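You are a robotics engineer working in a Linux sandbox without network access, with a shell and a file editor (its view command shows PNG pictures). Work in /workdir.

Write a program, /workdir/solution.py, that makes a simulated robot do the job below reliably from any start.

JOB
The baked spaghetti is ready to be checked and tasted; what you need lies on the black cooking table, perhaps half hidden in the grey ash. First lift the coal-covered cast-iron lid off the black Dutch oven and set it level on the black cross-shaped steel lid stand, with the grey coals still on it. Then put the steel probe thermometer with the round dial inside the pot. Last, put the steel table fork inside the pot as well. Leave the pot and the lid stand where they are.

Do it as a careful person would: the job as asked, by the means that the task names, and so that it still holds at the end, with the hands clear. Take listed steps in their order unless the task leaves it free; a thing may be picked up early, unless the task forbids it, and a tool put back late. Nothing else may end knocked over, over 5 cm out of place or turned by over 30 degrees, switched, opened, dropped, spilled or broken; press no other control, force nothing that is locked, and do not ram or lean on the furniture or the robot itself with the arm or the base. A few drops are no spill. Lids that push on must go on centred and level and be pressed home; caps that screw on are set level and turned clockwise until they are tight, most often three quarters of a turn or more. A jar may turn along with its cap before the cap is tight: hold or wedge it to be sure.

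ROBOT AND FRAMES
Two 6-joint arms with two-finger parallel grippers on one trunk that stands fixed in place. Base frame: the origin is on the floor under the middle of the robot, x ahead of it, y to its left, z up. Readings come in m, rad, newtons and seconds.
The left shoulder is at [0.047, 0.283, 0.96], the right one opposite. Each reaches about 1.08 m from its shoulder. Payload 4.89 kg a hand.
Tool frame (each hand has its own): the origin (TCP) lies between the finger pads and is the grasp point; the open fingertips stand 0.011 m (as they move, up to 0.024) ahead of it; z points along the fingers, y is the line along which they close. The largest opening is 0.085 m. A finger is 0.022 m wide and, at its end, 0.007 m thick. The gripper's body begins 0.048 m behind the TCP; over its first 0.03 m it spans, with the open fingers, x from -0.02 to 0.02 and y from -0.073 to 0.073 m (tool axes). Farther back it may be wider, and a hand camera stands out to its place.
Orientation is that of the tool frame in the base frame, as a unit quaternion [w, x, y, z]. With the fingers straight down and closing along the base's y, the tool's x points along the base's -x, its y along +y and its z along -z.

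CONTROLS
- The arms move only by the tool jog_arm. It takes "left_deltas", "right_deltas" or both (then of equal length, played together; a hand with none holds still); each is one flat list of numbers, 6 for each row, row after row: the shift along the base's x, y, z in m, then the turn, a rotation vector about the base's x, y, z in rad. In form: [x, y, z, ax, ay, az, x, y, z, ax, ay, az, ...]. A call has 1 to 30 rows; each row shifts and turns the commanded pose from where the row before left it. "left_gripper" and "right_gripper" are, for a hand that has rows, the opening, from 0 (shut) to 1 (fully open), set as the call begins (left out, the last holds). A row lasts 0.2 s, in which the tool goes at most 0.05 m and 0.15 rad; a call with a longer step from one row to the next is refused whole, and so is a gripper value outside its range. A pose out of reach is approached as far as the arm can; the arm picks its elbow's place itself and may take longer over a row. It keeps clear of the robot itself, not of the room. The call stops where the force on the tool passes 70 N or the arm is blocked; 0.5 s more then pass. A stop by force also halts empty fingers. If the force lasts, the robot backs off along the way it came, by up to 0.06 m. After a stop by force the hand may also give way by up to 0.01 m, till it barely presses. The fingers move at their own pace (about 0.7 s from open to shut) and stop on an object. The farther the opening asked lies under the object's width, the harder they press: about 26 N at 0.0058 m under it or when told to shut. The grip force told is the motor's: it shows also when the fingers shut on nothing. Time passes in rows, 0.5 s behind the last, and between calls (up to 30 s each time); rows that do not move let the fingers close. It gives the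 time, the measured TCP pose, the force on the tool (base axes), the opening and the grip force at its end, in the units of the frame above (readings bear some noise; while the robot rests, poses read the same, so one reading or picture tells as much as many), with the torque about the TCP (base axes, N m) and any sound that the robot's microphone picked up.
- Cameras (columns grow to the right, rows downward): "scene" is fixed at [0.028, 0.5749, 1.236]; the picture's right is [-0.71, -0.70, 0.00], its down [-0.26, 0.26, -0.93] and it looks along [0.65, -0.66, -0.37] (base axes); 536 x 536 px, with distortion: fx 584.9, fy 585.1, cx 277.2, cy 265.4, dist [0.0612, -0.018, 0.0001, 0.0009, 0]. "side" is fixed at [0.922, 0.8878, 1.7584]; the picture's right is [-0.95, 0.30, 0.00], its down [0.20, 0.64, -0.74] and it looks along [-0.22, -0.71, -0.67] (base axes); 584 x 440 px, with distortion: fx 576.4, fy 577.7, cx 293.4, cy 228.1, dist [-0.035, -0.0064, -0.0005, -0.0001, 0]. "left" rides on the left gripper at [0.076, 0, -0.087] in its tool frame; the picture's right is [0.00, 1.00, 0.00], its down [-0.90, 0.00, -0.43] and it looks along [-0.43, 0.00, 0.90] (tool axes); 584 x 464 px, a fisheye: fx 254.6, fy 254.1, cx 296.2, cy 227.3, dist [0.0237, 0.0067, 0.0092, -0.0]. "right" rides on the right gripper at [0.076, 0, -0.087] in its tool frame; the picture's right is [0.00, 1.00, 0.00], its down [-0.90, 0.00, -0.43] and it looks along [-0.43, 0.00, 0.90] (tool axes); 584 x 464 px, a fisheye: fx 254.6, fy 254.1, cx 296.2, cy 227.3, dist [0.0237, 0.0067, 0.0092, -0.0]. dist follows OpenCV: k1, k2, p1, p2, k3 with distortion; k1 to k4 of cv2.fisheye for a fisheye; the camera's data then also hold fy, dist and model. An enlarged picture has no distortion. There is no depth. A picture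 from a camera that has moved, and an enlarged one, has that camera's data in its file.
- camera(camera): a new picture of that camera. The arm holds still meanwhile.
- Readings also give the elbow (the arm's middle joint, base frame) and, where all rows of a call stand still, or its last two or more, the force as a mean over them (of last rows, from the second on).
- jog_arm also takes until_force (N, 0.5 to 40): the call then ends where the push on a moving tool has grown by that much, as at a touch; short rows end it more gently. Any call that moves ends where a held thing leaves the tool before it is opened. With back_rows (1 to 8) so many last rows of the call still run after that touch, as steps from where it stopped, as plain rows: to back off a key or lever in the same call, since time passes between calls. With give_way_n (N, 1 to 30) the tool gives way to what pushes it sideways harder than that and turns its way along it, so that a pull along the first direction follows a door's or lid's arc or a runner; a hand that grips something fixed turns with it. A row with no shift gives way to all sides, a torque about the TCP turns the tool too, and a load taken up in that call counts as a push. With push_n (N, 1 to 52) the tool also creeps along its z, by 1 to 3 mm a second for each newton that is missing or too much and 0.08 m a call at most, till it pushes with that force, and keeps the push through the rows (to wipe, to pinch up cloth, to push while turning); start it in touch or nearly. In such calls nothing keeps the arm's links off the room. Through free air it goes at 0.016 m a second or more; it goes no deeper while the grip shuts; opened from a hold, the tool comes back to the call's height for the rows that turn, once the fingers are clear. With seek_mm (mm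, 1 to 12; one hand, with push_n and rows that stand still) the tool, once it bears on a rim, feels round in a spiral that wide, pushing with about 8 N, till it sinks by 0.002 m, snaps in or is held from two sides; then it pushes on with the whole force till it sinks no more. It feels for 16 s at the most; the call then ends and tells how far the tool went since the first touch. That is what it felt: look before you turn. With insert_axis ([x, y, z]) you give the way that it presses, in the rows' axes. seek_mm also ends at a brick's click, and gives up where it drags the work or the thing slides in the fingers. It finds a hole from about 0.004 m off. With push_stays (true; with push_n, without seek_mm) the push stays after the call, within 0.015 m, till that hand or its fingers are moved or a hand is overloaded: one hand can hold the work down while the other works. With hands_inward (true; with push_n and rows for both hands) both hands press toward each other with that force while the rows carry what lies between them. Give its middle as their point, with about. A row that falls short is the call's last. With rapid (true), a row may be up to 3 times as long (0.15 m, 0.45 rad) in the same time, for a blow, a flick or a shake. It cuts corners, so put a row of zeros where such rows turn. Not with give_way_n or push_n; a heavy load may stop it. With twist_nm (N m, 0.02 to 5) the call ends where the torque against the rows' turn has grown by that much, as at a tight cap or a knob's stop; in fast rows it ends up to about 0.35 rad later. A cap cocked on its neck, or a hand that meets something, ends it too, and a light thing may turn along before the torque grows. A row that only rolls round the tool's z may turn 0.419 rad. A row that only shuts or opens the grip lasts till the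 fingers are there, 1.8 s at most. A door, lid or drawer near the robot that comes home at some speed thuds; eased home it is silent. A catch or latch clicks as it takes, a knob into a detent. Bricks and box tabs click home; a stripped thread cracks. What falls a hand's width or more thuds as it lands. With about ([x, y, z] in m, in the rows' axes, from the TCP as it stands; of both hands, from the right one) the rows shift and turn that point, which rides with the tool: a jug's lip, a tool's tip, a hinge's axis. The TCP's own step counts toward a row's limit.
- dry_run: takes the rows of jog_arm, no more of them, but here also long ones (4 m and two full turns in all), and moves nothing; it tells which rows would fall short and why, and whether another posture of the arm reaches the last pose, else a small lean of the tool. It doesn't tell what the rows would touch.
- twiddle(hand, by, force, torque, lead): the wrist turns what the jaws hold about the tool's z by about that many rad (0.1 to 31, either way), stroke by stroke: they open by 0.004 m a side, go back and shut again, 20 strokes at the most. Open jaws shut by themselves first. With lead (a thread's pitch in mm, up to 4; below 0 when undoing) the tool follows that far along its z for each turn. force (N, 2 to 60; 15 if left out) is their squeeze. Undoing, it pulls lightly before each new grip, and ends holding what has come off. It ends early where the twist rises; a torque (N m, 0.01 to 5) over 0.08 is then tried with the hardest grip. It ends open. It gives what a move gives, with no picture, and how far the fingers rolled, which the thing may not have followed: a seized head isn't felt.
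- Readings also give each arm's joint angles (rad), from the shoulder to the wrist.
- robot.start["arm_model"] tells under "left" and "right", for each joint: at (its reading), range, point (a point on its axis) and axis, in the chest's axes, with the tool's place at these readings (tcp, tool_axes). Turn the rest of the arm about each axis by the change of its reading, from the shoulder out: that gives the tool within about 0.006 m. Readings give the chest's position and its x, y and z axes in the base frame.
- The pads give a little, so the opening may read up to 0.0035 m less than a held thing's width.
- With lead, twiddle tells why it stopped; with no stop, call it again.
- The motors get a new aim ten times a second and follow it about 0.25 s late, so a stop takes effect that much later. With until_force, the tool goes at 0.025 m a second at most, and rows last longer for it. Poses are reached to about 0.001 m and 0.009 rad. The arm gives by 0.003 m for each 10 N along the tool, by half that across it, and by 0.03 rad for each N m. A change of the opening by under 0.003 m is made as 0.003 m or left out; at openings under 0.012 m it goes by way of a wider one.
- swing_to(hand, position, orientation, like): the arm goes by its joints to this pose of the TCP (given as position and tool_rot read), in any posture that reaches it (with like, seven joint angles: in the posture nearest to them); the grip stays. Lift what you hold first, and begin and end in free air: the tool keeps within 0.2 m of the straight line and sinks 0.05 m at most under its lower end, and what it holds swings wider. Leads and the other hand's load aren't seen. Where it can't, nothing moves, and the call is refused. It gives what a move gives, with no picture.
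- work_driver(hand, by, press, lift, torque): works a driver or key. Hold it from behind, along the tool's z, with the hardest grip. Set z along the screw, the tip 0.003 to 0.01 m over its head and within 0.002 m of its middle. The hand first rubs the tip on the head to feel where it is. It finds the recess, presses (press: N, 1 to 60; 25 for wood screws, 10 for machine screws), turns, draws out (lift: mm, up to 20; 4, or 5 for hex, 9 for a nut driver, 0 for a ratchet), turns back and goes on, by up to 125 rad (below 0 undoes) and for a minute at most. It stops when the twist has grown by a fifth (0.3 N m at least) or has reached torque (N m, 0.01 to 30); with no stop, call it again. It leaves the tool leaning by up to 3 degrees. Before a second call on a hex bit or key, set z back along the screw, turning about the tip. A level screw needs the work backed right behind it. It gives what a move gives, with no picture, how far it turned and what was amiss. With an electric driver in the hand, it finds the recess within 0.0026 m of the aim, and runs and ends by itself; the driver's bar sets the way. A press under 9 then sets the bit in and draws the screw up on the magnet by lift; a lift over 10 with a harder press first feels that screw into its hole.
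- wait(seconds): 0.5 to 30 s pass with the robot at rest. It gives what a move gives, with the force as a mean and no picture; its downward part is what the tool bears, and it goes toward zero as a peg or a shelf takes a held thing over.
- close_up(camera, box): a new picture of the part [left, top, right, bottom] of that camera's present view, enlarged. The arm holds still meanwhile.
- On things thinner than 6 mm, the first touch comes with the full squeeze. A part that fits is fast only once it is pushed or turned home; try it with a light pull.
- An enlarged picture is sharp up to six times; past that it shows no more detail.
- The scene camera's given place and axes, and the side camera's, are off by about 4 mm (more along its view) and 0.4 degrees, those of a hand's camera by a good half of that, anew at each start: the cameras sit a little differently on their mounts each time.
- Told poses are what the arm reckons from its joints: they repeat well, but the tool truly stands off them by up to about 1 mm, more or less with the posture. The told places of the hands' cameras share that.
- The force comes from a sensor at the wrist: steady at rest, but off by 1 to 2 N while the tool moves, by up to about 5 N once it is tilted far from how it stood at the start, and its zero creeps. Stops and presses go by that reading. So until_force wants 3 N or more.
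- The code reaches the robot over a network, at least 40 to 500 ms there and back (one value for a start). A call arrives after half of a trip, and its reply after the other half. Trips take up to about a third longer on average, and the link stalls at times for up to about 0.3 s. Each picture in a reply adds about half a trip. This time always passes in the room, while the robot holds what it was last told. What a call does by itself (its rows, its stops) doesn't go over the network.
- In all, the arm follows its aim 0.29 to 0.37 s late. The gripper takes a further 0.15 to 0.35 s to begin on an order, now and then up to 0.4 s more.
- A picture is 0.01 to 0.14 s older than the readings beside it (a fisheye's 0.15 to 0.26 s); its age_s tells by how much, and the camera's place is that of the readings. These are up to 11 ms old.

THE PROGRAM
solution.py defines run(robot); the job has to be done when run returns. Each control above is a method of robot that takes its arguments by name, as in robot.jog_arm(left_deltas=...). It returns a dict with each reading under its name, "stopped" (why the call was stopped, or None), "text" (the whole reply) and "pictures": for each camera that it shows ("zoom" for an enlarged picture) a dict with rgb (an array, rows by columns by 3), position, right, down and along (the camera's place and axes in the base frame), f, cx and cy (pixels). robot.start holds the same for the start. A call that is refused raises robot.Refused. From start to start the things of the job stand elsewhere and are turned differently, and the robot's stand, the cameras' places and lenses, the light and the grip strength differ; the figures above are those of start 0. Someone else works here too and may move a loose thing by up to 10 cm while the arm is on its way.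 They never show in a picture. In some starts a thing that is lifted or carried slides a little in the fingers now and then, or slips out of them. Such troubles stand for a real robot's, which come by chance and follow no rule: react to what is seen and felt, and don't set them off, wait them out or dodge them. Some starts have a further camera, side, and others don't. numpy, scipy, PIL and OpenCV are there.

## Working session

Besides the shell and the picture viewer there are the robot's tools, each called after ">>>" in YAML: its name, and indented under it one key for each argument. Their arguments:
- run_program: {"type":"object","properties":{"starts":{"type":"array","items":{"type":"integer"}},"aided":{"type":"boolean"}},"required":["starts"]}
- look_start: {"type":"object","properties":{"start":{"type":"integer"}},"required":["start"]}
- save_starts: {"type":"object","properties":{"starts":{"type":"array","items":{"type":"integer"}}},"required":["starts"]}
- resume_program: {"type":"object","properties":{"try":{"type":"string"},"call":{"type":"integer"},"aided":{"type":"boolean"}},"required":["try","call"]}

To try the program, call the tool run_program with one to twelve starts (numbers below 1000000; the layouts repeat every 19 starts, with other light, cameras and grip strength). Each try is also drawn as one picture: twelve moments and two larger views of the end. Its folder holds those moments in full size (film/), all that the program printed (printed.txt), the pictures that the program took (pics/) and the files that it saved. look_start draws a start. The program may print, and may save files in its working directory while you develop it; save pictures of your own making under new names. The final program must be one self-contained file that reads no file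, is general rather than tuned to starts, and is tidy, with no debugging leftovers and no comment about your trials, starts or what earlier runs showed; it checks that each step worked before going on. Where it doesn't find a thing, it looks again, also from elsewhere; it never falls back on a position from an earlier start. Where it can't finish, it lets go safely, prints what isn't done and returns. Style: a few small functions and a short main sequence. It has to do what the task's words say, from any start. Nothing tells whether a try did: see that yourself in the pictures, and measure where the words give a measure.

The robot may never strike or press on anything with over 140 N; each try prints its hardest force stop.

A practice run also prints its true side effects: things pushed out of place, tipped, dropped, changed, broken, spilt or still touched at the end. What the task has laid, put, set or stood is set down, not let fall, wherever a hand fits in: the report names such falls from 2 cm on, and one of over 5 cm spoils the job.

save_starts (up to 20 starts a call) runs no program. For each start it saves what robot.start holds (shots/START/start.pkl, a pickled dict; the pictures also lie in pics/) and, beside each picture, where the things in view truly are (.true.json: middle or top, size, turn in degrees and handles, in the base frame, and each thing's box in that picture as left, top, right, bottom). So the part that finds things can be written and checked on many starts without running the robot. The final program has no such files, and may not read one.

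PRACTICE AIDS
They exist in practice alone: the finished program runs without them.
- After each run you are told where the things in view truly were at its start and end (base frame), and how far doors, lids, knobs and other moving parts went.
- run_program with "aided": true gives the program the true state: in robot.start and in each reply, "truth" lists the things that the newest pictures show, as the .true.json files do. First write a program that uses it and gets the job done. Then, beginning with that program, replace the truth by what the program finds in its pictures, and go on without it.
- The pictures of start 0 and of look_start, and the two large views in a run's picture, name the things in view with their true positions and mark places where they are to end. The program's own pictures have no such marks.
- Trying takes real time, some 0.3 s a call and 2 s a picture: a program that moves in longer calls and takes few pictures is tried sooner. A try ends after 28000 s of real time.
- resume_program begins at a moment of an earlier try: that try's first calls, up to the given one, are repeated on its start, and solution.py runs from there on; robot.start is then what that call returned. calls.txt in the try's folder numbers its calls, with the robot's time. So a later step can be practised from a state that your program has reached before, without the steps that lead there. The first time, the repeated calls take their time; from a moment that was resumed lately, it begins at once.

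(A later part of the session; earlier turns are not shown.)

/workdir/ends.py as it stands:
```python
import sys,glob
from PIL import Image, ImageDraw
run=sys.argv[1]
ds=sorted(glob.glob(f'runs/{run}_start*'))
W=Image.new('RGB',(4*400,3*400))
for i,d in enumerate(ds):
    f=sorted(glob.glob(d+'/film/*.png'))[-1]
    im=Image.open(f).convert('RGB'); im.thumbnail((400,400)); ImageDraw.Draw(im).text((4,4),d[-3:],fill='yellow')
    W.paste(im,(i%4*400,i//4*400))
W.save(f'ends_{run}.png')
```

View /workdir/ends_055.png

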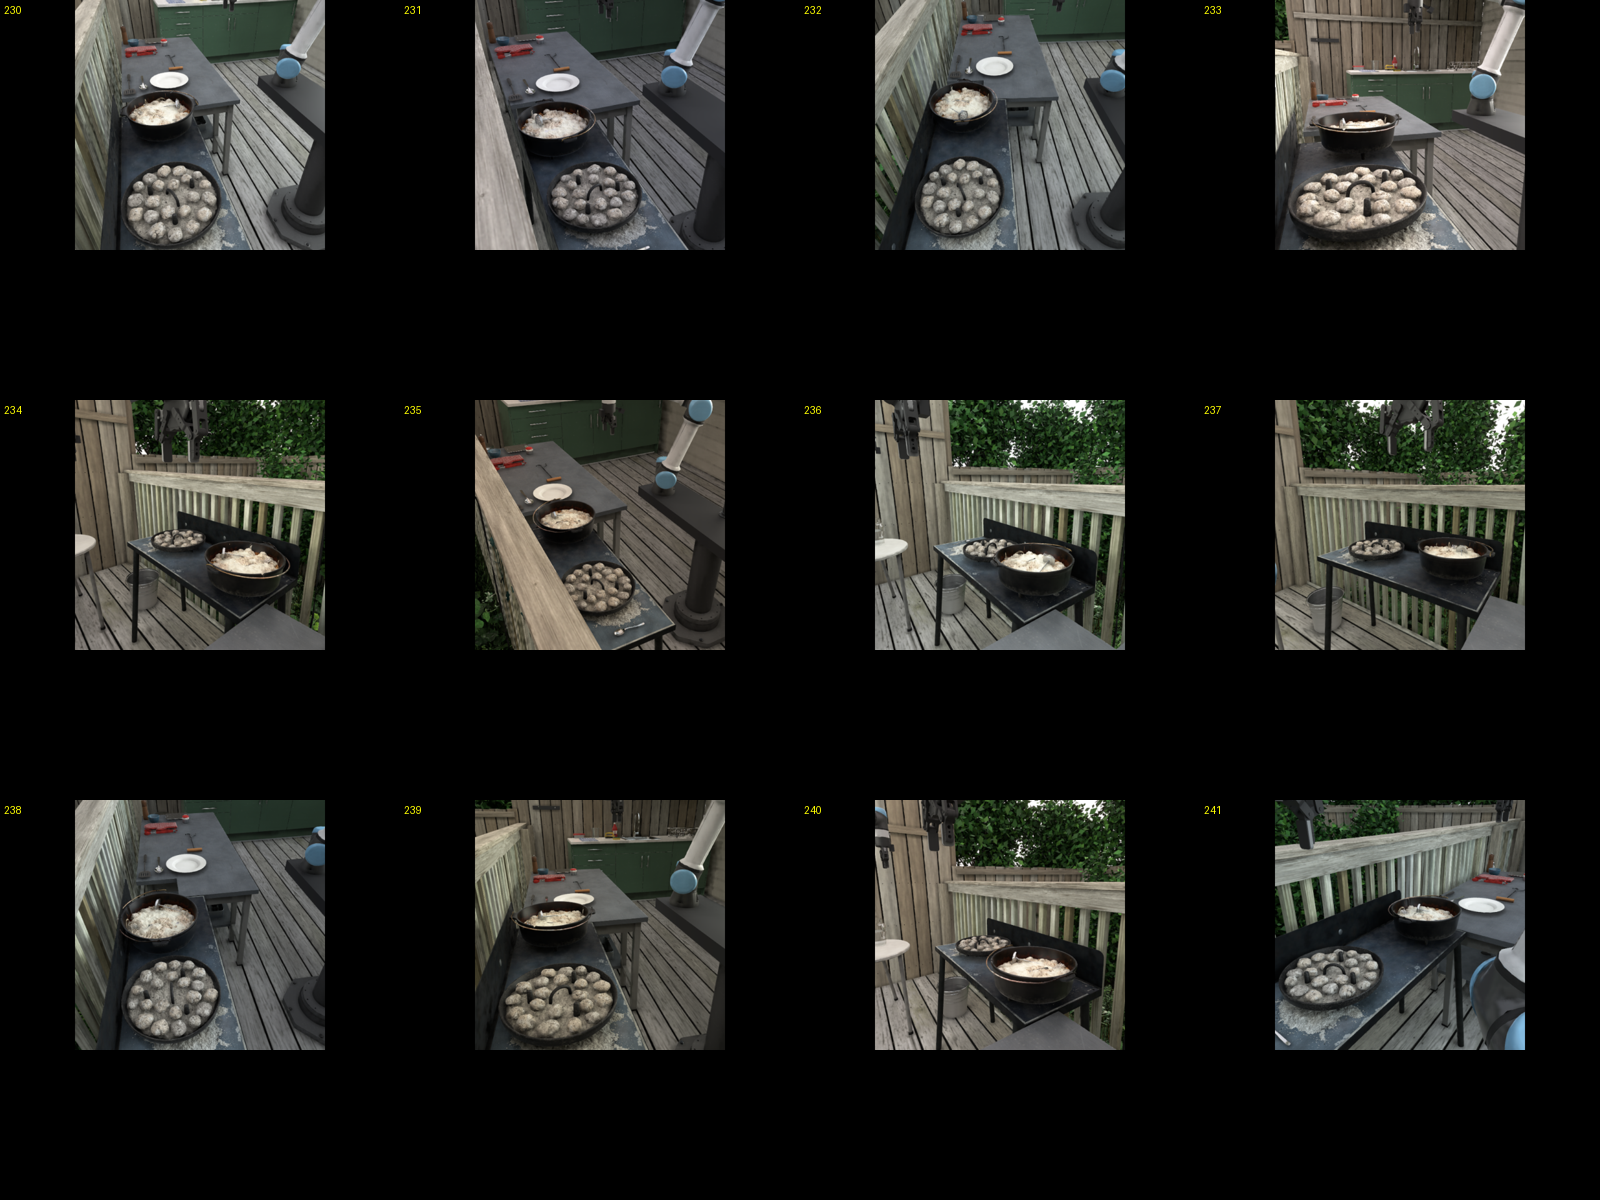

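>>> run_program:
  starts: [242,243,244,245,246,247,248,249,250,251,252,253]

```text
start 242: the program ran to its end; ended at 308 s after 124 calls; force stops 0; side effects: none; picture: runs/056_start242/film.png
truly, at the start (base frame, m): dutch oven lid middle [0.778, -0.246, 0.863], turned 90.0 degrees; lid stand top top [0.77, 0.16, 0.737], turned -135.0 degrees; probe thermometer middle [0.57, -0.071, 0.714], turned -90.0 degrees; dutch oven middle [0.78, -0.247, 0.777], turned 90.0 degrees; fork middle [0.61, 0.205, 0.71], turned 0.0 degrees; ashed coal middle [0.648, -0.269, 0.857], turned -107.0 degrees; ashed coal middle [0.656, -0.217, 0.857], turned 152.0 degrees; ashed coal middle [0.687, -0.159, 0.86], turned -93.0 degrees; ashed coal middle [0.693, -0.279, 0.861], turned -77.0 degrees; ashed coal middle [0.685, -0.335, 0.857], turned 161.0 degrees; ashed coal middle [0.725, -0.202, 0.861], turned -55.0 degrees; wire bail middle [0.685, -0.245, 0.835], turned to -0.0 degrees (shut 0.0, open 90.0); ashed coal middle [0.743, -0.292, 0.858], turned 36.0 degrees; ashed coal middle [0.739, -0.124, 0.862], turned -13.0 degrees; ashed coal middle [0.734, -0.367, 0.86], turned -165.0 degrees; ashed coal middle [0.782, -0.175, 0.861], turned -166.0 degrees
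truly, at the end (base frame, m): dutch oven lid middle [0.756, 0.165, 0.761], turned -155.0 degrees; lid stand top top [0.77, 0.16, 0.737], turned -135.0 degrees; probe thermometer middle [0.779, -0.306, 0.803], turned -167.0 degrees; dutch oven middle [0.78, -0.247, 0.777], turned 90.0 degrees; fork middle [0.799, -0.215, 0.803], turned 0.0 degrees
truly, parts that move: wire bail turns from 0 (shut) to 90 (open) degrees: -0 at the start, -0 to -0 on the way, -0 at the end; thermometer needle turns from -83 (shut) to 186 (open) degrees: -0.6 at the start, -0.6 to -0.6 on the way, -0.6 at the end
Done: lid on its stand
Done: thermometer in the pot
Done: fork in the pot

start 243: the program ran to its end; ended at 305 s after 121 calls; force stops 0; side effects: none; picture: runs/056_start243/film.png
truly, at the start (base frame, m): dutch oven lid middle [0.663, -0.401, 0.863], turned -167.0 degrees; lid stand top top [0.72, 0.11, 0.737], turned -135.0 degrees; probe thermometer middle [0.52, -0.121, 0.714], turned -90.0 degrees; dutch oven middle [0.663, -0.399, 0.777], turned -167.0 degrees; fork middle [0.56, 0.155, 0.71], turned 0.0 degrees; ashed coal middle [0.552, -0.466, 0.862], turned 89.0 degrees; ashed coal middle [0.597, -0.509, 0.86], turned 10.0 degrees; ashed coal middle [0.631, -0.463, 0.861], turned 47.0 degrees; ashed coal middle [0.593, -0.413, 0.861], turned -64.0 degrees; ashed coal middle [0.535, -0.413, 0.856], turned -48.0 degrees; ashed coal middle [0.66, -0.527, 0.857], turned -105.0 degrees; ashed coal middle [0.617, -0.368, 0.858], turned -80.0 degrees; ashed coal middle [0.713, -0.476, 0.861], turned 25.0 degrees; ashed coal middle [0.537, -0.358, 0.858], turned 168.0 degrees; ashed coal middle [0.713, -0.524, 0.857], turned -4.0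 degrees; ashed coal middle [0.714, -0.425, 0.858], turned 139.0 degrees
truly, at the end (base frame, m): dutch oven lid middle [0.705, 0.116, 0.761], turned -153.0 degrees; lid stand top top [0.72, 0.11, 0.737], turned -135.0 degrees; probe thermometer middle [0.663, -0.459, 0.806], turned -165.0 degrees; dutch oven middle [0.663, -0.399, 0.777], turned -167.0 degrees; fork middle [0.683, -0.372, 0.806], turned 1.0 degrees
truly, parts that move: thermometer needle turns from -83 (shut) to 186 (open) degrees: -0.6 at the start, -0.6 to -0.6 on the way, -0.6 at the end; wire bail turns from 0 (shut) to 90 (open) degrees: -0 at the start, -0 to -0 on the way, -0 at the end
Done: lid on its stand
Done: thermometer in the pot
Done: fork in the pot

start 244: the program ran to its end; ended at 301 s after 121 calls; force stops 0; side effects: none; picture: runs/056_start244/film.png
truly, at the start (base frame, m): dutch oven lid middle [0.793, -0.4, 0.863], turned 175.0 degrees; lid stand top top [0.82, 0.11, 0.737], turned -135.0 degrees; probe thermometer middle [0.62, -0.121, 0.714], turned -90.0 degrees; dutch oven middle [0.794, -0.399, 0.777], turned 175.0 degrees; fork middle [0.66, 0.155, 0.71], turned 0.0 degrees; ashed coal middle [0.668, -0.429, 0.862], turned 72.0 degrees; ashed coal middle [0.668, -0.374, 0.856], turned -66.0 degrees; ashed coal middle [0.698, -0.483, 0.86], turned -8.0 degrees; ashed coal middle [0.723, -0.391, 0.861], turned -81.0 degrees; ashed coal middle [0.687, -0.322, 0.858], turned 150.0 degrees; ashed coal middle [0.744, -0.45, 0.861], turned 30.0 degrees; ashed coal middle [0.76, -0.355, 0.858], turned -97.0 degrees; ashed coal middle [0.733, -0.291, 0.86], turned -110.0 degrees; ashed coal middle [0.753, -0.52, 0.857], turned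 -123.0 degrees; ashed coal middle [0.786, -0.307, 0.859], turned -144.0 degrees; ashed coal middle [0.818, -0.488, 0.861], turned 8.0 degrees
truly, at the end (base frame, m): dutch oven lid middle [0.803, 0.112, 0.761], turned -155.0 degrees; lid stand top top [0.82, 0.11, 0.737], turned -135.0 degrees; probe thermometer middle [0.79, -0.448, 0.803], turned -160.0 degrees; dutch oven middle [0.794, -0.399, 0.777], turned 175.0 degrees; fork middle [0.812, -0.372, 0.806], turned -1.0 degrees
truly, parts that move: thermometer needle turns from -83 (shut) to 186 (open) degrees: -0.6 at the start, -0.6 to -0.6 on the way, -0.6 at the end; wire bail turns from 0 (shut) to 90 (open) degrees: -0 at the start, -0 to -0 on the way, -0 at the end
Done: lid on its stand
Done: thermometer in the pot
Done: fork in the pot

start 245: the program ran to its end; ended at 332 s after 119 calls; force stops 0; side effects: none; picture: runs/056_start245/film.png
truly, at the start (base frame, m): dutch oven lid middle [0.685, -0.325, 0.863], turned 175.0 degrees; lid stand top top [0.72, 0.21, 0.737], turned -135.0 degrees; probe thermometer middle [0.52, -0.021, 0.714], turned -90.0 degrees; dutch oven middle [0.686, -0.323, 0.777], turned 175.0 degrees; fork middle [0.56, 0.255, 0.71], turned 0.0 degrees; ashed coal middle [0.58, -0.245, 0.858], turned 149.0 degrees; ashed coal middle [0.626, -0.215, 0.86], turned -110.0 degrees; ashed coal middle [0.56, -0.296, 0.856], turned -67.0 degrees; ashed coal middle [0.615, -0.314, 0.861], turned -82.0 degrees; ashed coal middle [0.56, -0.352, 0.862], turned 71.0 degrees; ashed coal middle [0.652, -0.279, 0.858], turned -98.0 degrees; ashed coal middle [0.678, -0.231, 0.859], turned -145.0 degrees; ashed coal middle [0.636, -0.373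, 0.861], turned 29.0 degrees; ashed coal middle [0.723, -0.202, 0.858], turned -36.0 degrees; ashed coal middle [0.721, -0.269, 0.86], turned 60.0 degrees; ashed coal middle [0.589, -0.406, 0.86], turned -8.0 degrees
truly, at the end (base frame, m): dutch oven lid middle [0.706, 0.206, 0.761], turned 174.0 degrees; lid stand top top [0.72, 0.21, 0.737], turned -135.0 degrees; probe thermometer middle [0.68, -0.403, 0.803], turned -172.0 degrees; dutch oven middle [0.686, -0.323, 0.777], turned 175.0 degrees; fork middle [0.703, -0.297, 0.806], turned -15.0 degrees
truly, parts that move: thermometer needle turns from -83 (shut) to 186 (open) degrees: -0.6 at the start, -0.6 to -0.6 on the way, -0.6 at the end; wire bail turns from 0 (shut) to 90 (open) degrees: -0 at the start, -0 to -0 on the way, -0 at the end
Done: lid on its stand
Done: thermometer in the pot
Done: fork in the pot

start 246: the program ran to its end; ended at 342 s after 121 calls; force stops 0; side effects: none; picture: runs/056_start246/film.png
truly, at the start (base frame, m): dutch oven lid middle [0.725, -0.325, 0.863], turned 179.0 degrees; lid stand top top [0.77, 0.21, 0.737], turned -135.0 degrees; probe thermometer middle [0.57, -0.021, 0.714], turned -90.0 degrees; dutch oven middle [0.726, -0.323, 0.777], turned 179.0 degrees; fork middle [0.61, 0.255, 0.71], turned 0.0 degrees; ashed coal middle [0.613, -0.254, 0.858], turned 154.0 degrees; ashed coal middle [0.598, -0.307, 0.856], turned -62.0 degrees; ashed coal middle [0.657, -0.22, 0.86], turned -106.0 degrees; ashed coal middle [0.603, -0.362, 0.862], turned 76.0 degrees; ashed coal middle [0.654, -0.32, 0.861], turned -77.0 degrees; ashed coal middle [0.689, -0.282, 0.858], turned -93.0 degrees; ashed coal middle [0.711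, -0.232, 0.859], turned -140.0 degrees; ashed coal middle [0.68, -0.378, 0.861], turned 34.0 degrees; ashed coal middle [0.637, -0.414, 0.86], turned -3.0 degrees; ashed coal middle [0.753, -0.199, 0.858], turned -31.0 degrees; ashed coal middle [0.756, -0.266, 0.86], turned 65.0 degrees
truly, at the end (base frame, m): dutch oven lid middle [0.756, 0.218, 0.761], turned -156.0 degrees; lid stand top top [0.77, 0.21, 0.737], turned -135.0 degrees; probe thermometer middle [0.72, -0.377, 0.798], turned -174.0 degrees; dutch oven middle [0.726, -0.323, 0.777], turned 179.0 degrees; fork middle [0.746, -0.297, 0.806], turned 0.0 degrees
truly, parts that move: wire bail turns from 0 (shut) to 90 (open) degrees: -0 at the start, -0 to -0 on the way, -0 at the end; thermometer needle turns from -83 (shut) to 186 (open) degrees: -0.6 at the start, -0.6 to -0.6 on the way, -0.6 at the end
Done: lid on its stand
Done: thermometer in the pot
Done: fork in the pot

start 247: the program ran to its end; ended at 307 s after 124 calls; force stops 0; side effects: none; picture: runs/056_start247/film.png
truly, at the start (base frame, m): dutch oven lid middle [0.78, -0.179, 0.863], turned 91.0 degrees; lid stand top top [0.77, 0.16, 0.737], turned -135.0 degrees; probe thermometer middle [0.57, -0.071, 0.714], turned -90.0 degrees; dutch oven middle [0.782, -0.18, 0.777], turned 91.0 degrees; fork middle [0.61, 0.205, 0.71], turned 0.0 degrees; ashed coal middle [0.65, -0.204, 0.857], turned -106.0 degrees; ashed coal middle [0.657, -0.152, 0.857], turned 153.0 degrees; ashed coal middle [0.696, -0.214, 0.861], turned -76.0 degrees; ashed coal middle [0.689, -0.27, 0.857], turned 163.0 degrees; ashed coal middle [0.688, -0.094, 0.86], turned -92.0 degrees; wire bail middle [0.687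, -0.18, 0.835], turned to -0.0 degrees (shut 0.0, open 90.0); ashed coal middle [0.726, -0.136, 0.861], turned -54.0 degrees; ashed coal middle [0.746, -0.225, 0.858], turned 38.0 degrees; ashed coal middle [0.738, -0.301, 0.86], turned -164.0 degrees; ashed coal middle [0.739, -0.058, 0.862], turned -12.0 degrees; ashed coal middle [0.789, -0.256, 0.86], turned -74.0 degrees
truly, at the end (base frame, m): dutch oven lid middle [0.757, 0.163, 0.761], turned -154.0 degrees; lid stand top top [0.77, 0.16, 0.737], turned -135.0 degrees; probe thermometer middle [0.783, -0.23, 0.802], turned -166.0 degrees; dutch oven middle [0.782, -0.18, 0.777], turned 91.0 degrees; fork middle [0.8, -0.148, 0.804], turned 0.0 degrees
truly, parts that move: wire bail turns from 0 (shut) to 90 (open) degrees: -0 at the start, -0 to -0 on the way, -0 at the end; thermometer needle turns from -83 (shut) to 186 (open) degrees: -0.6 at the start, -0.6 to -0.6 on the way, -0.6 at the end
Done: lid on its stand
Done: thermometer in the pot
Done: fork in the pot

start 248: the program ran to its end; ended at 331 s after 119 calls; force stops 0; side effects: none; picture: runs/056_start248/film.png
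truly, at the start (base frame, m): dutch oven lid middle [0.649, -0.236, 0.863], turned -177.0 degrees; lid stand top top [0.72, 0.26, 0.737], turned -135.0 degrees; probe thermometer middle [0.52, 0.029, 0.714], turned -90.0 degrees; dutch oven middle [0.65, -0.234, 0.777], turned -177.0 degrees; fork middle [0.561, 0.305, 0.71], turned 0.0 degrees; ashed coal middle [0.522, -0.226, 0.856], turned -58.0 degrees; ashed coal middle [0.529, -0.281, 0.862], turned 79.0 degrees; ashed coal middle [0.533, -0.172, 0.858], turned 158.0 degrees; ashed coal middle [0.578, -0.236, 0.861], turned -74.0 degrees; ashed coal middle [0.575, -0.135, 0.86], turned -102.0 degrees; ashed coal middle [0.61, -0.195, 0.858], turned -90.0 degrees; ashed coal middle [0.607, -0.291, 0.861], turned 37.0 degrees; ashed coal middle [0.566, -0.331, 0.86], turned 0.0 degrees; ashed coal middle [0.629, -0.145, 0.859], turned -136.0 degrees; ashed coal middle [0.676, -0.176, 0.86], turned 68.0 degrees; ashed coal middle [0.625, -0.359, 0.857], turned -115.0 degrees
truly, at the end (base frame, m): dutch oven lid middle [0.707, 0.257, 0.761], turned -177.0 degrees; lid stand top top [0.72, 0.26, 0.737], turned -135.0 degrees; probe thermometer middle [0.649, -0.296, 0.805], turned -166.0 degrees; dutch oven middle [0.65, -0.234, 0.777], turned -177.0 degrees; fork middle [0.666, -0.203, 0.806], turned 1.0 degrees
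truly, parts that move: thermometer needle turns from -83 (shut) to 186 (open) degrees: -0.6 at the start, -0.6 to -0.6 on the way, -0.6 at the end; wire bail turns from 0 (shut) to 90 (open) degrees: -0 at the start, -0 to -0 on the way, -0 at the end
Done: lid on its stand
Done: thermometer in the pot
Done: fork in the pot

start 249: the program ran to its end; ended at 308 s after 120 calls; force stops 0; side effects: none; picture: runs/056_start249/film.png
truly, at the start (base frame, m): dutch oven lid middle [0.831, -0.273, 0.863], turned 180.0 degrees; lid stand top top [0.87, 0.21, 0.737], turned -135.0 degrees; probe thermometer middle [0.67, -0.021, 0.714], turned -90.0 degrees; dutch oven middle [0.832, -0.271, 0.777], turned 180.0 degrees; fork middle [0.71, 0.255, 0.71], turned 0.0 degrees; ashed coal middle [0.709, -0.311, 0.862], turned 76.0 degrees; ashed coal middle [0.704, -0.256, 0.856], turned -61.0 degrees; ashed coal middle [0.743, -0.363, 0.86], turned -3.0 degrees; ashed coal middle [0.719, -0.203, 0.858], turned 155.0 degrees; ashed coal middle [0.76, -0.269, 0.861], turned -77.0 degrees; ashed coal middle [0.786, -0.326, 0.861], turned 34.0 degrees; ashed coal middle [0.794, -0.23, 0.858], turned -93.0 degrees; ashed coal middle [0.762, -0.169, 0.86], turned -105.0 degrees; ashed coal middle [0.8, -0.395, 0.857], turned -118.0 degrees; ashed coal middle [0.816, -0.181, 0.859], turned -139.0 degrees; wire bail middle [0.829, -0.366, 0.835], turned to -0.0 degrees (shut 0.0, open 90.0)
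truly, at the end (base frame, m): dutch oven lid middle [0.858, 0.211, 0.761], turned 120.0 degrees; lid stand top top [0.87, 0.21, 0.737], turned -135.0 degrees; probe thermometer middle [0.8, -0.329, 0.804], turned -16.0 degrees; dutch oven middle [0.832, -0.271, 0.777], turned 180.0 degrees; fork middle [0.852, -0.248, 0.805], turned -30.0 degrees
truly, parts that move: wire bail turns from 0 (shut) to 90 (open) degrees: -0 at the start, -0 to -0 on the way, -0 at the end; thermometer needle turns from -83 (shut) to 186 (open) degrees: -0.6 at the start, -0.6 to 27 on the way, 27 at the end
Done: lid on its stand
Done: thermometer in the pot
Done: fork in the pot

start 250: the program ran to its end; ended at 302 s after 123 calls; force stops 0; side effects: none; picture: runs/056_start250/film.png
truly, at the start (base frame, m): dutch oven lid middle [0.737, -0.304, 0.865], turned 94.0 degrees; lid stand top top [0.72, 0.11, 0.737], turned -135.0 degrees; probe thermometer middle [0.52, -0.121, 0.714], turned -90.0 degrees; dutch oven middle [0.737, -0.305, 0.777], turned 94.0 degrees; fork middle [0.56, 0.155, 0.71], turned 0.0 degrees; ashed coal middle [0.606, -0.336, 0.858], turned -103.0 degrees; ashed coal middle [0.654, -0.343, 0.862], turned -73.0 degrees; ashed coal middle [0.651, -0.399, 0.858], turned 166.0 degrees; ashed coal middle [0.612, -0.283, 0.858], turned 155.0 degrees; ashed coal middle [0.704, -0.352, 0.86], turned 41.0 degrees; ashed coal middle [0.681, -0.264, 0.863], turned -51.0 degrees; ashed coal middle [0.701, -0.428, 0.861], turned -161.0 degrees; wire bail middle [0.642, -0.31, 0.835], turned to -0.0 degrees (shut 0.0, open 90.0); ashed coal middle [0.64, -0.224, 0.861], turned -89.0 degrees; ashed coal middle [0.749, -0.381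, 0.862], turned -71.0 degrees; ashed coal middle [0.76, -0.431, 0.859], turned 122.0 degrees
truly, at the end (base frame, m): dutch oven lid middle [0.706, 0.113, 0.761], turned -155.0 degrees; lid stand top top [0.72, 0.11, 0.737], turned -135.0 degrees; probe thermometer middle [0.735, -0.362, 0.804], turned -167.0 degrees; dutch oven middle [0.737, -0.305, 0.777], turned 94.0 degrees; fork middle [0.755, -0.274, 0.804], turned 1.0 degrees
truly, parts that move: wire bail turns from 0 (shut) to 90 (open) degrees: -0 at the start, -0 to -0 on the way, -0 at the end; thermometer needle turns from -83 (shut) to 186 (open) degrees: -0.6 at the start, -0.6 to -0.6 on the way, -0.6 at the end
Done: lid on its stand
Done: thermometer in the pot
Done: fork in the pot

start 251: the program ran to its end; ended at 333 s after 120 calls; force stops 0; side effects: none; picture: runs/056_start251/film.png
truly, at the start (base frame, m): dutch oven lid middle [0.886, -0.323, 0.865], turned 93.0 degrees; lid stand top top [0.87, 0.16, 0.737], turned -135.0 degrees; probe thermometer middle [0.67, -0.071, 0.714], turned -90.0 degrees; dutch oven middle [0.887, -0.324, 0.777], turned 93.0 degrees; fork middle [0.71, 0.205, 0.71], turned 0.0 degrees; ashed coal middle [0.762, -0.301, 0.858], turned 157.0 degrees; ashed coal middle [0.755, -0.353, 0.858], turned -104.0 degrees; ashed coal middle [0.792, -0.241, 0.861], turned -90.0 degrees; ashed coal middle [0.804, -0.361, 0.862], turned -72.0 degrees; wire bail middle [0.792, -0.327, 0.835], turned to -0.0 degrees (shut 0.0, open 90.0); ashed coal middle [0.831, -0.282, 0.863], turned -53.0 degrees; ashed coal middle [0.841, -0.204, 0.863], turned -10.0 degrees; ashed coal middle [0.799, -0.416, 0.857], turned 164.0 degrees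; ashed coal middle [0.854, -0.371, 0.86], turned 40.0 degrees; ashed coal middle [0.886, -0.252, 0.863], turned -163.0 degrees; ashed coal middle [0.848, -0.446, 0.861], turned -162.0 degrees
truly, at the end (base frame, m): dutch oven lid middle [0.857, 0.161, 0.761], turned 118.0 degrees; lid stand top top [0.87, 0.16, 0.737], turned -135.0 degrees; probe thermometer middle [0.914, -0.275, 0.803], turned -46.0 degrees; dutch oven middle [0.887, -0.324, 0.777], turned 93.0 degrees; fork middle [0.899, -0.358, 0.806], turned -14.0 degrees
truly, parts that move: wire bail turns from 0 (shut) to 90 (open) degrees: -0 at the start, -0 to -0 on the way, -0 at the end; thermometer needle turns from -83 (shut) to 186 (open) degrees: -0.6 at the start, -0.6 to 26.9 on the way, 26.9 at the end
Done: lid on its stand
Done: thermometer in the pot
Done: fork in the pot

start 252: the program ran to its end; ended at 539 s after 198 calls; force stops 0; side effects: none; picture: runs/056_start252/film.png
truly, at the start (base frame, m): dutch oven lid middle [0.748, -0.274, 0.863], turned 2.0 degrees; lid stand top top [0.82, 0.21, 0.737], turned -135.0 degrees; probe thermometer middle [0.62, -0.021, 0.714], turned -90.0 degrees; dutch oven middle [0.747, -0.275, 0.777], turned 2.0 degrees; fork middle [0.66, 0.255, 0.71], turned 0.0 degrees; ashed coal middle [0.626, -0.233, 0.86], turned 107.0 degrees; ashed coal middle [0.656, -0.183, 0.857], turned 73.0 degrees; ashed coal middle [0.62, -0.292, 0.857], turned 30.0 degrees; ashed coal middle [0.671, -0.283, 0.86], turned -163.0 degrees; ashed coal middle [0.632, -0.342, 0.862], turned 93.0 degrees; ashed coal middle [0.701, -0.24, 0.858], turned -52.0 degrees; ashed coal middle [0.712, -0.19, 0.861], turned -165.0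 degrees; ashed coal middle [0.721, -0.144, 0.857], turned 165.0 degrees; ashed coal middle [0.72, -0.333, 0.86], turned -112.0 degrees; ashed coal middle [0.673, -0.375, 0.856], turned -18.0 degrees; wire bail middle [0.746, -0.18, 0.835], turned to -0.0 degrees (shut 0.0, open 90.0)
truly, at the end (base frame, m): dutch oven lid middle [0.806, 0.206, 0.761], turned 2.0 degrees; lid stand top top [0.82, 0.21, 0.737], turned -135.0 degrees; probe thermometer middle [0.788, -0.243, 0.802], turned -72.0 degrees; dutch oven middle [0.747, -0.275, 0.777], turned 2.0 degrees; fork middle [0.764, -0.246, 0.807], turned 0.0 degrees
truly, parts that move: wire bail turns from 0 (shut) to 90 (open) degrees: -0 at the start, -0 to -0 on the way, -0 at the end; thermometer needle turns from -83 (shut) to 186 (open) degrees: -0.6 at the start, -0.6 to -0.6 on the way, -0.6 at the end
Done: lid on its stand
The thermometer slipped out of the fingers and fell about 9 cm into the pot.
The thermometer lies in the pot, but it was not set down by hand.
Done: thermometer in the pot
Done: fork in the pot

start 253: the program ran to its end; ended at 316 s after 121 calls; force stops 0; side effects: none; picture: runs/056_start253/film.png
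truly, at the start (base frame, m): dutch oven lid middle [0.82, -0.371, 0.863], turned -180.0 degrees; lid stand top top [0.87, 0.16, 0.737], turned -135.0 degrees; probe thermometer middle [0.67, -0.071, 0.714], turned -90.0 degrees; dutch oven middle [0.821, -0.369, 0.777], turned -180.0 degrees; fork middle [0.71, 0.205, 0.71], turned 0.0 degrees; ashed coal middle [0.708, -0.301, 0.858], turned 155.0 degrees; ashed coal middle [0.693, -0.355, 0.856], turned -61.0 degrees; ashed coal middle [0.698, -0.41, 0.862], turned 77.0 degrees; ashed coal middle [0.751, -0.267, 0.86], turned -105.0 degrees; ashed coal middle [0.749, -0.367, 0.861], turned -76.0 degrees; ashed coal middle [0.783, -0.329, 0.858], turned -92.0 degrees; ashed coal middle [0.733, -0.461, 0.86], turned -3.0 degrees; ashed coal middle [0.805, -0.279, 0.859], turned -139.0 degrees; ashed coal middle [0.776, -0.424, 0.861], turned 35.0 degrees; ashed coal middle [0.85, -0.312, 0.86], turned 66.0 degrees; ashed coal middle [0.846, -0.245, 0.858], turned -30.0 degrees
truly, at the end (base frame, m): dutch oven lid middle [0.859, 0.161, 0.761], turned 121.0 degrees; lid stand top top [0.87, 0.16, 0.737], turned -135.0 degrees; probe thermometer middle [0.856, -0.308, 0.804], turned -41.0 degrees; dutch oven middle [0.821, -0.369, 0.777], turned -180.0 degrees; fork middle [0.828, -0.4, 0.805], turned -16.0 degrees
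truly, parts that move: thermometer needle turns from -83 (shut) to 186 (open) degrees: -0.6 at the start, -0.6 to 27.1 on the way, 27.1 at the end; wire bail turns from 0 (shut) to 90 (open) degrees: -0 at the start, -0 to -0 on the way, -0 at the end
Done: lid on its stand
Done: thermometer in the pot
Done: fork in the pot
```

View /workdir/runs/056_start252/film.png

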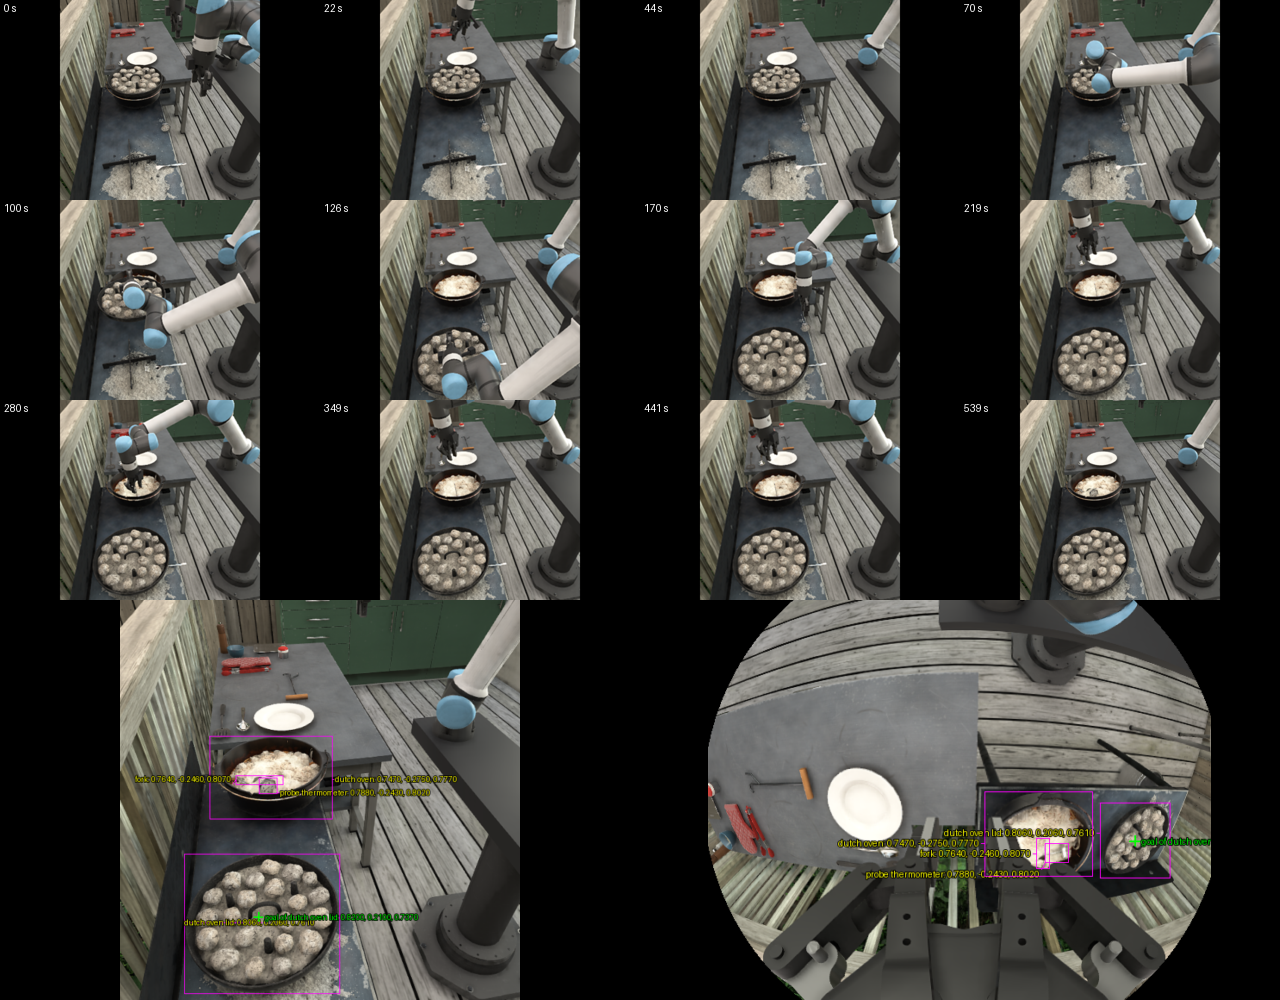

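```bash
cd /workdir && python3 ends.py 056; sed -n '78,175p' runs/056_start252/calls.txt | cut -c1-170; ls runs/056_start252/pics | grep -i zoom | tail -20
```

```text
78 172.1 s jog_arm
79 173.6 s jog_arm
80 176.9 s jog_arm
81 183.1 s jog_arm
82 186.6 s jog_arm
83 188.2 s jog_arm
84 190.5 s jog_arm
85 196.0 s jog_arm
86 202.3 s jog_arm
87 205.2 s jog_arm
88 207.2 s jog_arm
89 209.6 s swing_to
90 210.9 s wait
91 211.2 s close_up
92 215.8 s swing_to
93 218.9 s jog_arm
94 220.4 s jog_arm
95 228.4 s jog_arm
96 231.7 s jog_arm
97 234.5 s jog_arm
98 236.1 s jog_arm
99 239.4 s jog_arm
100 246.3 s jog_arm
101 248.1 s jog_arm
102 249.6 s jog_arm
103 251.2 s jog_arm
104 254.3 s jog_arm
105 257.7 s swing_to
106 258.9 s wait
107 259.2 s close_up
108 263.8 s swing_to
109 266.7 s jog_arm
110 268.2 s jog_arm
111 276.2 s jog_arm
112 279.5 s jog_arm
113 282.4 s jog_arm
114 283.9 s jog_arm
115 287.3 s jog_arm
116 294.2 s jog_arm
117 295.9 s jog_arm
118 297.5 s jog_arm
119 299.0 s jog_arm
120 301.9 s jog_arm
121 305.2 s swing_to
122 306.5 s wait
123 306.8 s close_up
124 311.2 s swing_to
125 314.1 s jog_arm
126 315.7 s jog_arm
127 323.6 s jog_arm
128 327.0 s jog_arm
129 329.7 s jog_arm
130 331.2 s jog_arm
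131 334.6 s jog_arm
132 341.5 s jog_arm
133 343.2 s jog_arm
134 344.8 s jog_arm
135 346.3 s jog_arm
136 349.2 s jog_arm
137 352.5 s swing_to
138 353.8 s wait
139 354.0 s close_up
140 358.3 s swing_to
141 361.2 s jog_arm
142 362.7 s jog_arm
143 370.7 s jog_arm
144 374.0 s jog_arm
145 376.7 s jog_arm
146 378.3 s jog_arm
147 381.6 s jog_arm
148 388.5 s jog_arm
149 390.3 s jog_arm
150 391.8 s jog_arm
151 393.3 s jog_arm
152 396.5 s jog_arm
153 399.6 s swing_to
154 400.9 s wait
155 401.2 s close_up
156 405.4 s swing_to
157 408.6 s jog_arm
158 410.1 s jog_arm
159 418.1 s jog_arm
160 421.4 s jog_arm
161 424.1 s jog_arm
162 425.7 s jog_arm
163 429.0 s jog_arm
164 436.0 s jog_arm
165 437.7 s jog_arm
166 439.2 s jog_arm
167 440.8 s jog_arm
168 443.9 s jog_arm
169 447.2 s swing_to
170 448.5 s wait
171 448.8 s close_up
172 450.1 s swing_to
173 451.4 s wait
174 451.6 s close_up
175 454.7 s swing_to
095_zoom.json
095_zoom.png
101_zoom.json
101_zoom.png
119_zoom.json
119_zoom.png
138_zoom.json
138_zoom.png
157_zoom.json
157_zoom.png
176_zoom.json
176_zoom.png
194_zoom.json
194_zoom.png
212_zoom.json
212_zoom.png
215_zoom.json
215_zoom.png
222_zoom.json
222_zoom.png
```

```bash
cd /workdir && python3 -c "
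from PIL import Image, ImageDraw
W=Image.new('RGB',(1500,500))
for i,n in enumerate(['101','119','215']):
    im=Image.open(f'runs/056_start252/pics/{n}_zoom.png').convert('RGB'); im.thumbnail((500,500)); ImageDraw.Draw(im).text((4,4),n,fill='yellow'); W.paste(im,(i*500,0))
W.save('v252.png')"
```

```text
(no output)
```

View /workdir/v252.png

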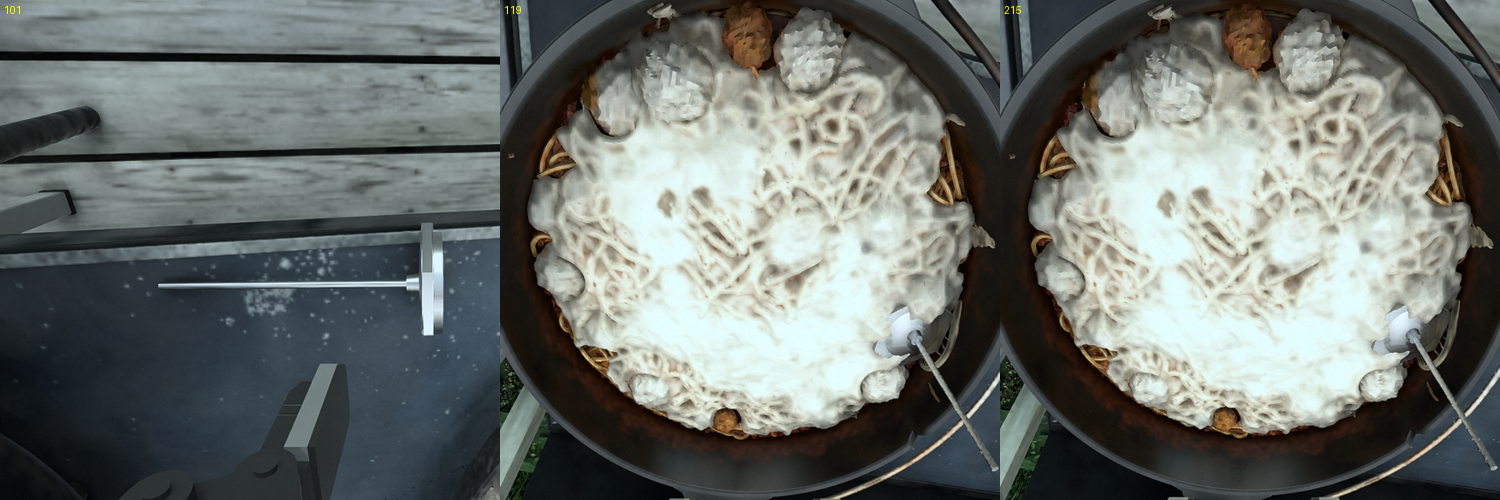

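View /workdir/ends_056.png

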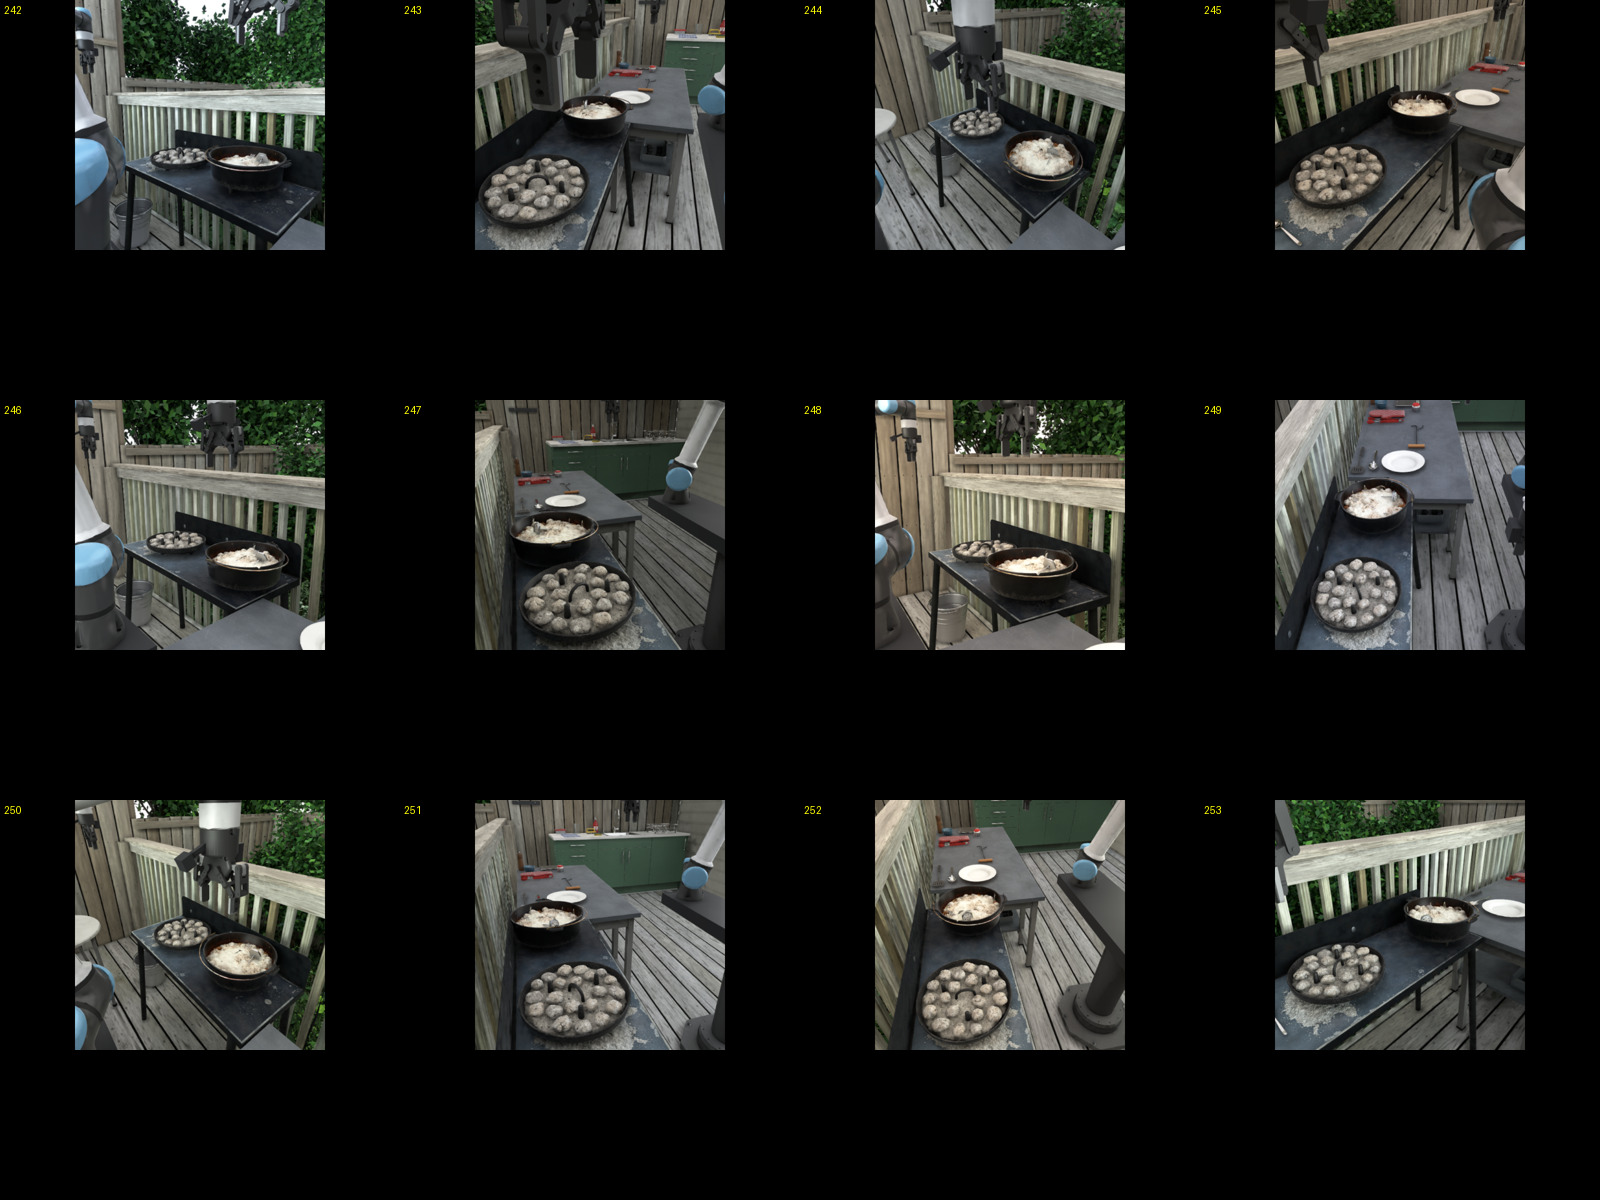

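```bash
cd /workdir && cp solution.py good_056.py && mkdir -p old/src7 && cp src/*.py old/src7/ && ls runs | wc -l && for f in runs/*/printed.txt; do d=$(dirname $f); if grep -qi "slip" $f && ! grep -q "z_drop\|DROPPED" $d/solution.py; then echo "== $d"; cut -c1-160 $f | head -8; fi; done; echo; for d in runs/*; do grep -q "DROPPED" $d/solution.py 2>/dev/null || echo $d | sed 's/.*start//'; done | sort -n | uniq | wc -l; grep -h "LIES thermometer" runs/*/trace.txt | cut -c1-130
```

```text
223
== runs/029_start111
Done: lid on its stand
Trying again, as the thermometer slipped out of the fingers.
Done: thermometer in the pot
Done: fork in the pot
== runs/035_start66
Done: lid on its stand
Trying again, as the thermometer slipped out of the fingers.
Not done: thermometer in the pot, fork in the pot (the thermometer was not found)
== runs/038_start139
Done: lid on its stand
The thermometer slipped out over the food and fell into the pot.
Done: thermometer in the pot
Done: fork in the pot
== runs/039_start209
Done: lid on its stand
The thermometer slipped out just over the food, below the rim.
Done: thermometer in the pot
Done: fork in the pot
== runs/056_start252
Done: lid on its stand
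The thermometer slipped out of the fingers and fell about 9 cm into the pot.
The thermometer lies in the pot, but it was not set down by hand.
Done: thermometer in the pot
Done: fork in the pot

117
## LIES thermometer [0.679, -0.102, 0.714] -133.0 119 from pot [-0.077  0.22 ] from stand [-0.091 -0.263]
## LIES thermometer [0.793, -0.131, 0.714] -163.0 11 from pot [-0.002  0.234] from stand [-0.077 -0.292]
## LIES thermometer [0.652, -0.072, 0.714] -153.0 11 from pot [-0.006  0.239] from stand [-0.066 -0.285]
## LIES thermometer [0.639, 0.239, 0.014] 80.0 119 from pot [-0.139  0.485] from stand [-0.131  0.078]
## LIES thermometer [0.697, -0.206, 0.714] -143.0 119 from pot [0.036 0.195] from stand [-0.022 -0.317]
## LIES thermometer [0.75, 0.47, 0.014] 99.0 119 from pot [-0.042  0.872] from stand [-0.07   0.357]
## LIES thermometer [0.76, -0.117, 0.714] -79.0 11 from pot [-0.128  0.208] from stand [-0.111 -0.278]
## LIES thermometer [0.712, -0.234, 0.806] -151.0 52 from pot [-0.035  0.04 ] from stand [-0.105 -0.444]
## LIES thermometer [0.859, -0.31, 0.808] -53.0 54 from pot [0.04  0.062] from stand [-0.01  -0.471]
## LIES thermometer [0.753, -0.405, 0.8] -160.0 27 from pot [-0.005 -0.049] from stand [-0.066 -0.566]
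## LIES thermometer [0.885, -0.496, 0.806] -160.0 24 from pot [-0.002 -0.056] from stand [-0.044 -0.438]
## LIES thermometer [0.841, -0.299, 0.714] -103.0 169 from pot [-0.092  0.106] from stand [-0.078 -0.359]
## LIES thermometer [0.755, 0.122, 0.769] -20.0 90 from pot [-0.184  0.212] from stand [-0.163 -0.138]
## LIES thermometer [0.676, -0.246, 0.802] -146.0 56 from pot [-0.08   0.076] from stand [-0.092 -0.406]
## LIES thermometer [0.83, -0.305, 0.804] -45.0 26 from pot [0.036 0.059] from stand [-0.039 -0.467]
## LIES thermometer [0.656, -0.362, 0.801] -158.0 51 from pot [-0.002 -0.05 ] from stand [-0.062 -0.573]
## LIES thermometer [0.73, -0.242, 0.804] -146.0 18 from pot [-0.048  0.005] from stand [-0.038 -0.403]
## LIES thermometer [0.67, -0.445, 0.798] -153.0 32 from pot [ 0.007 -0.043] from stand [-0.05  -0.557]
## LIES thermometer [0.794, -0.456, 0.803] -151.0 37 from pot [ 0.001 -0.055] from stand [-0.026 -0.568]
## LIES thermometer [0.666, -0.31, 0.807] -133.0 34 from pot [-0.018  0.014] from stand [-0.053 -0.522]
```

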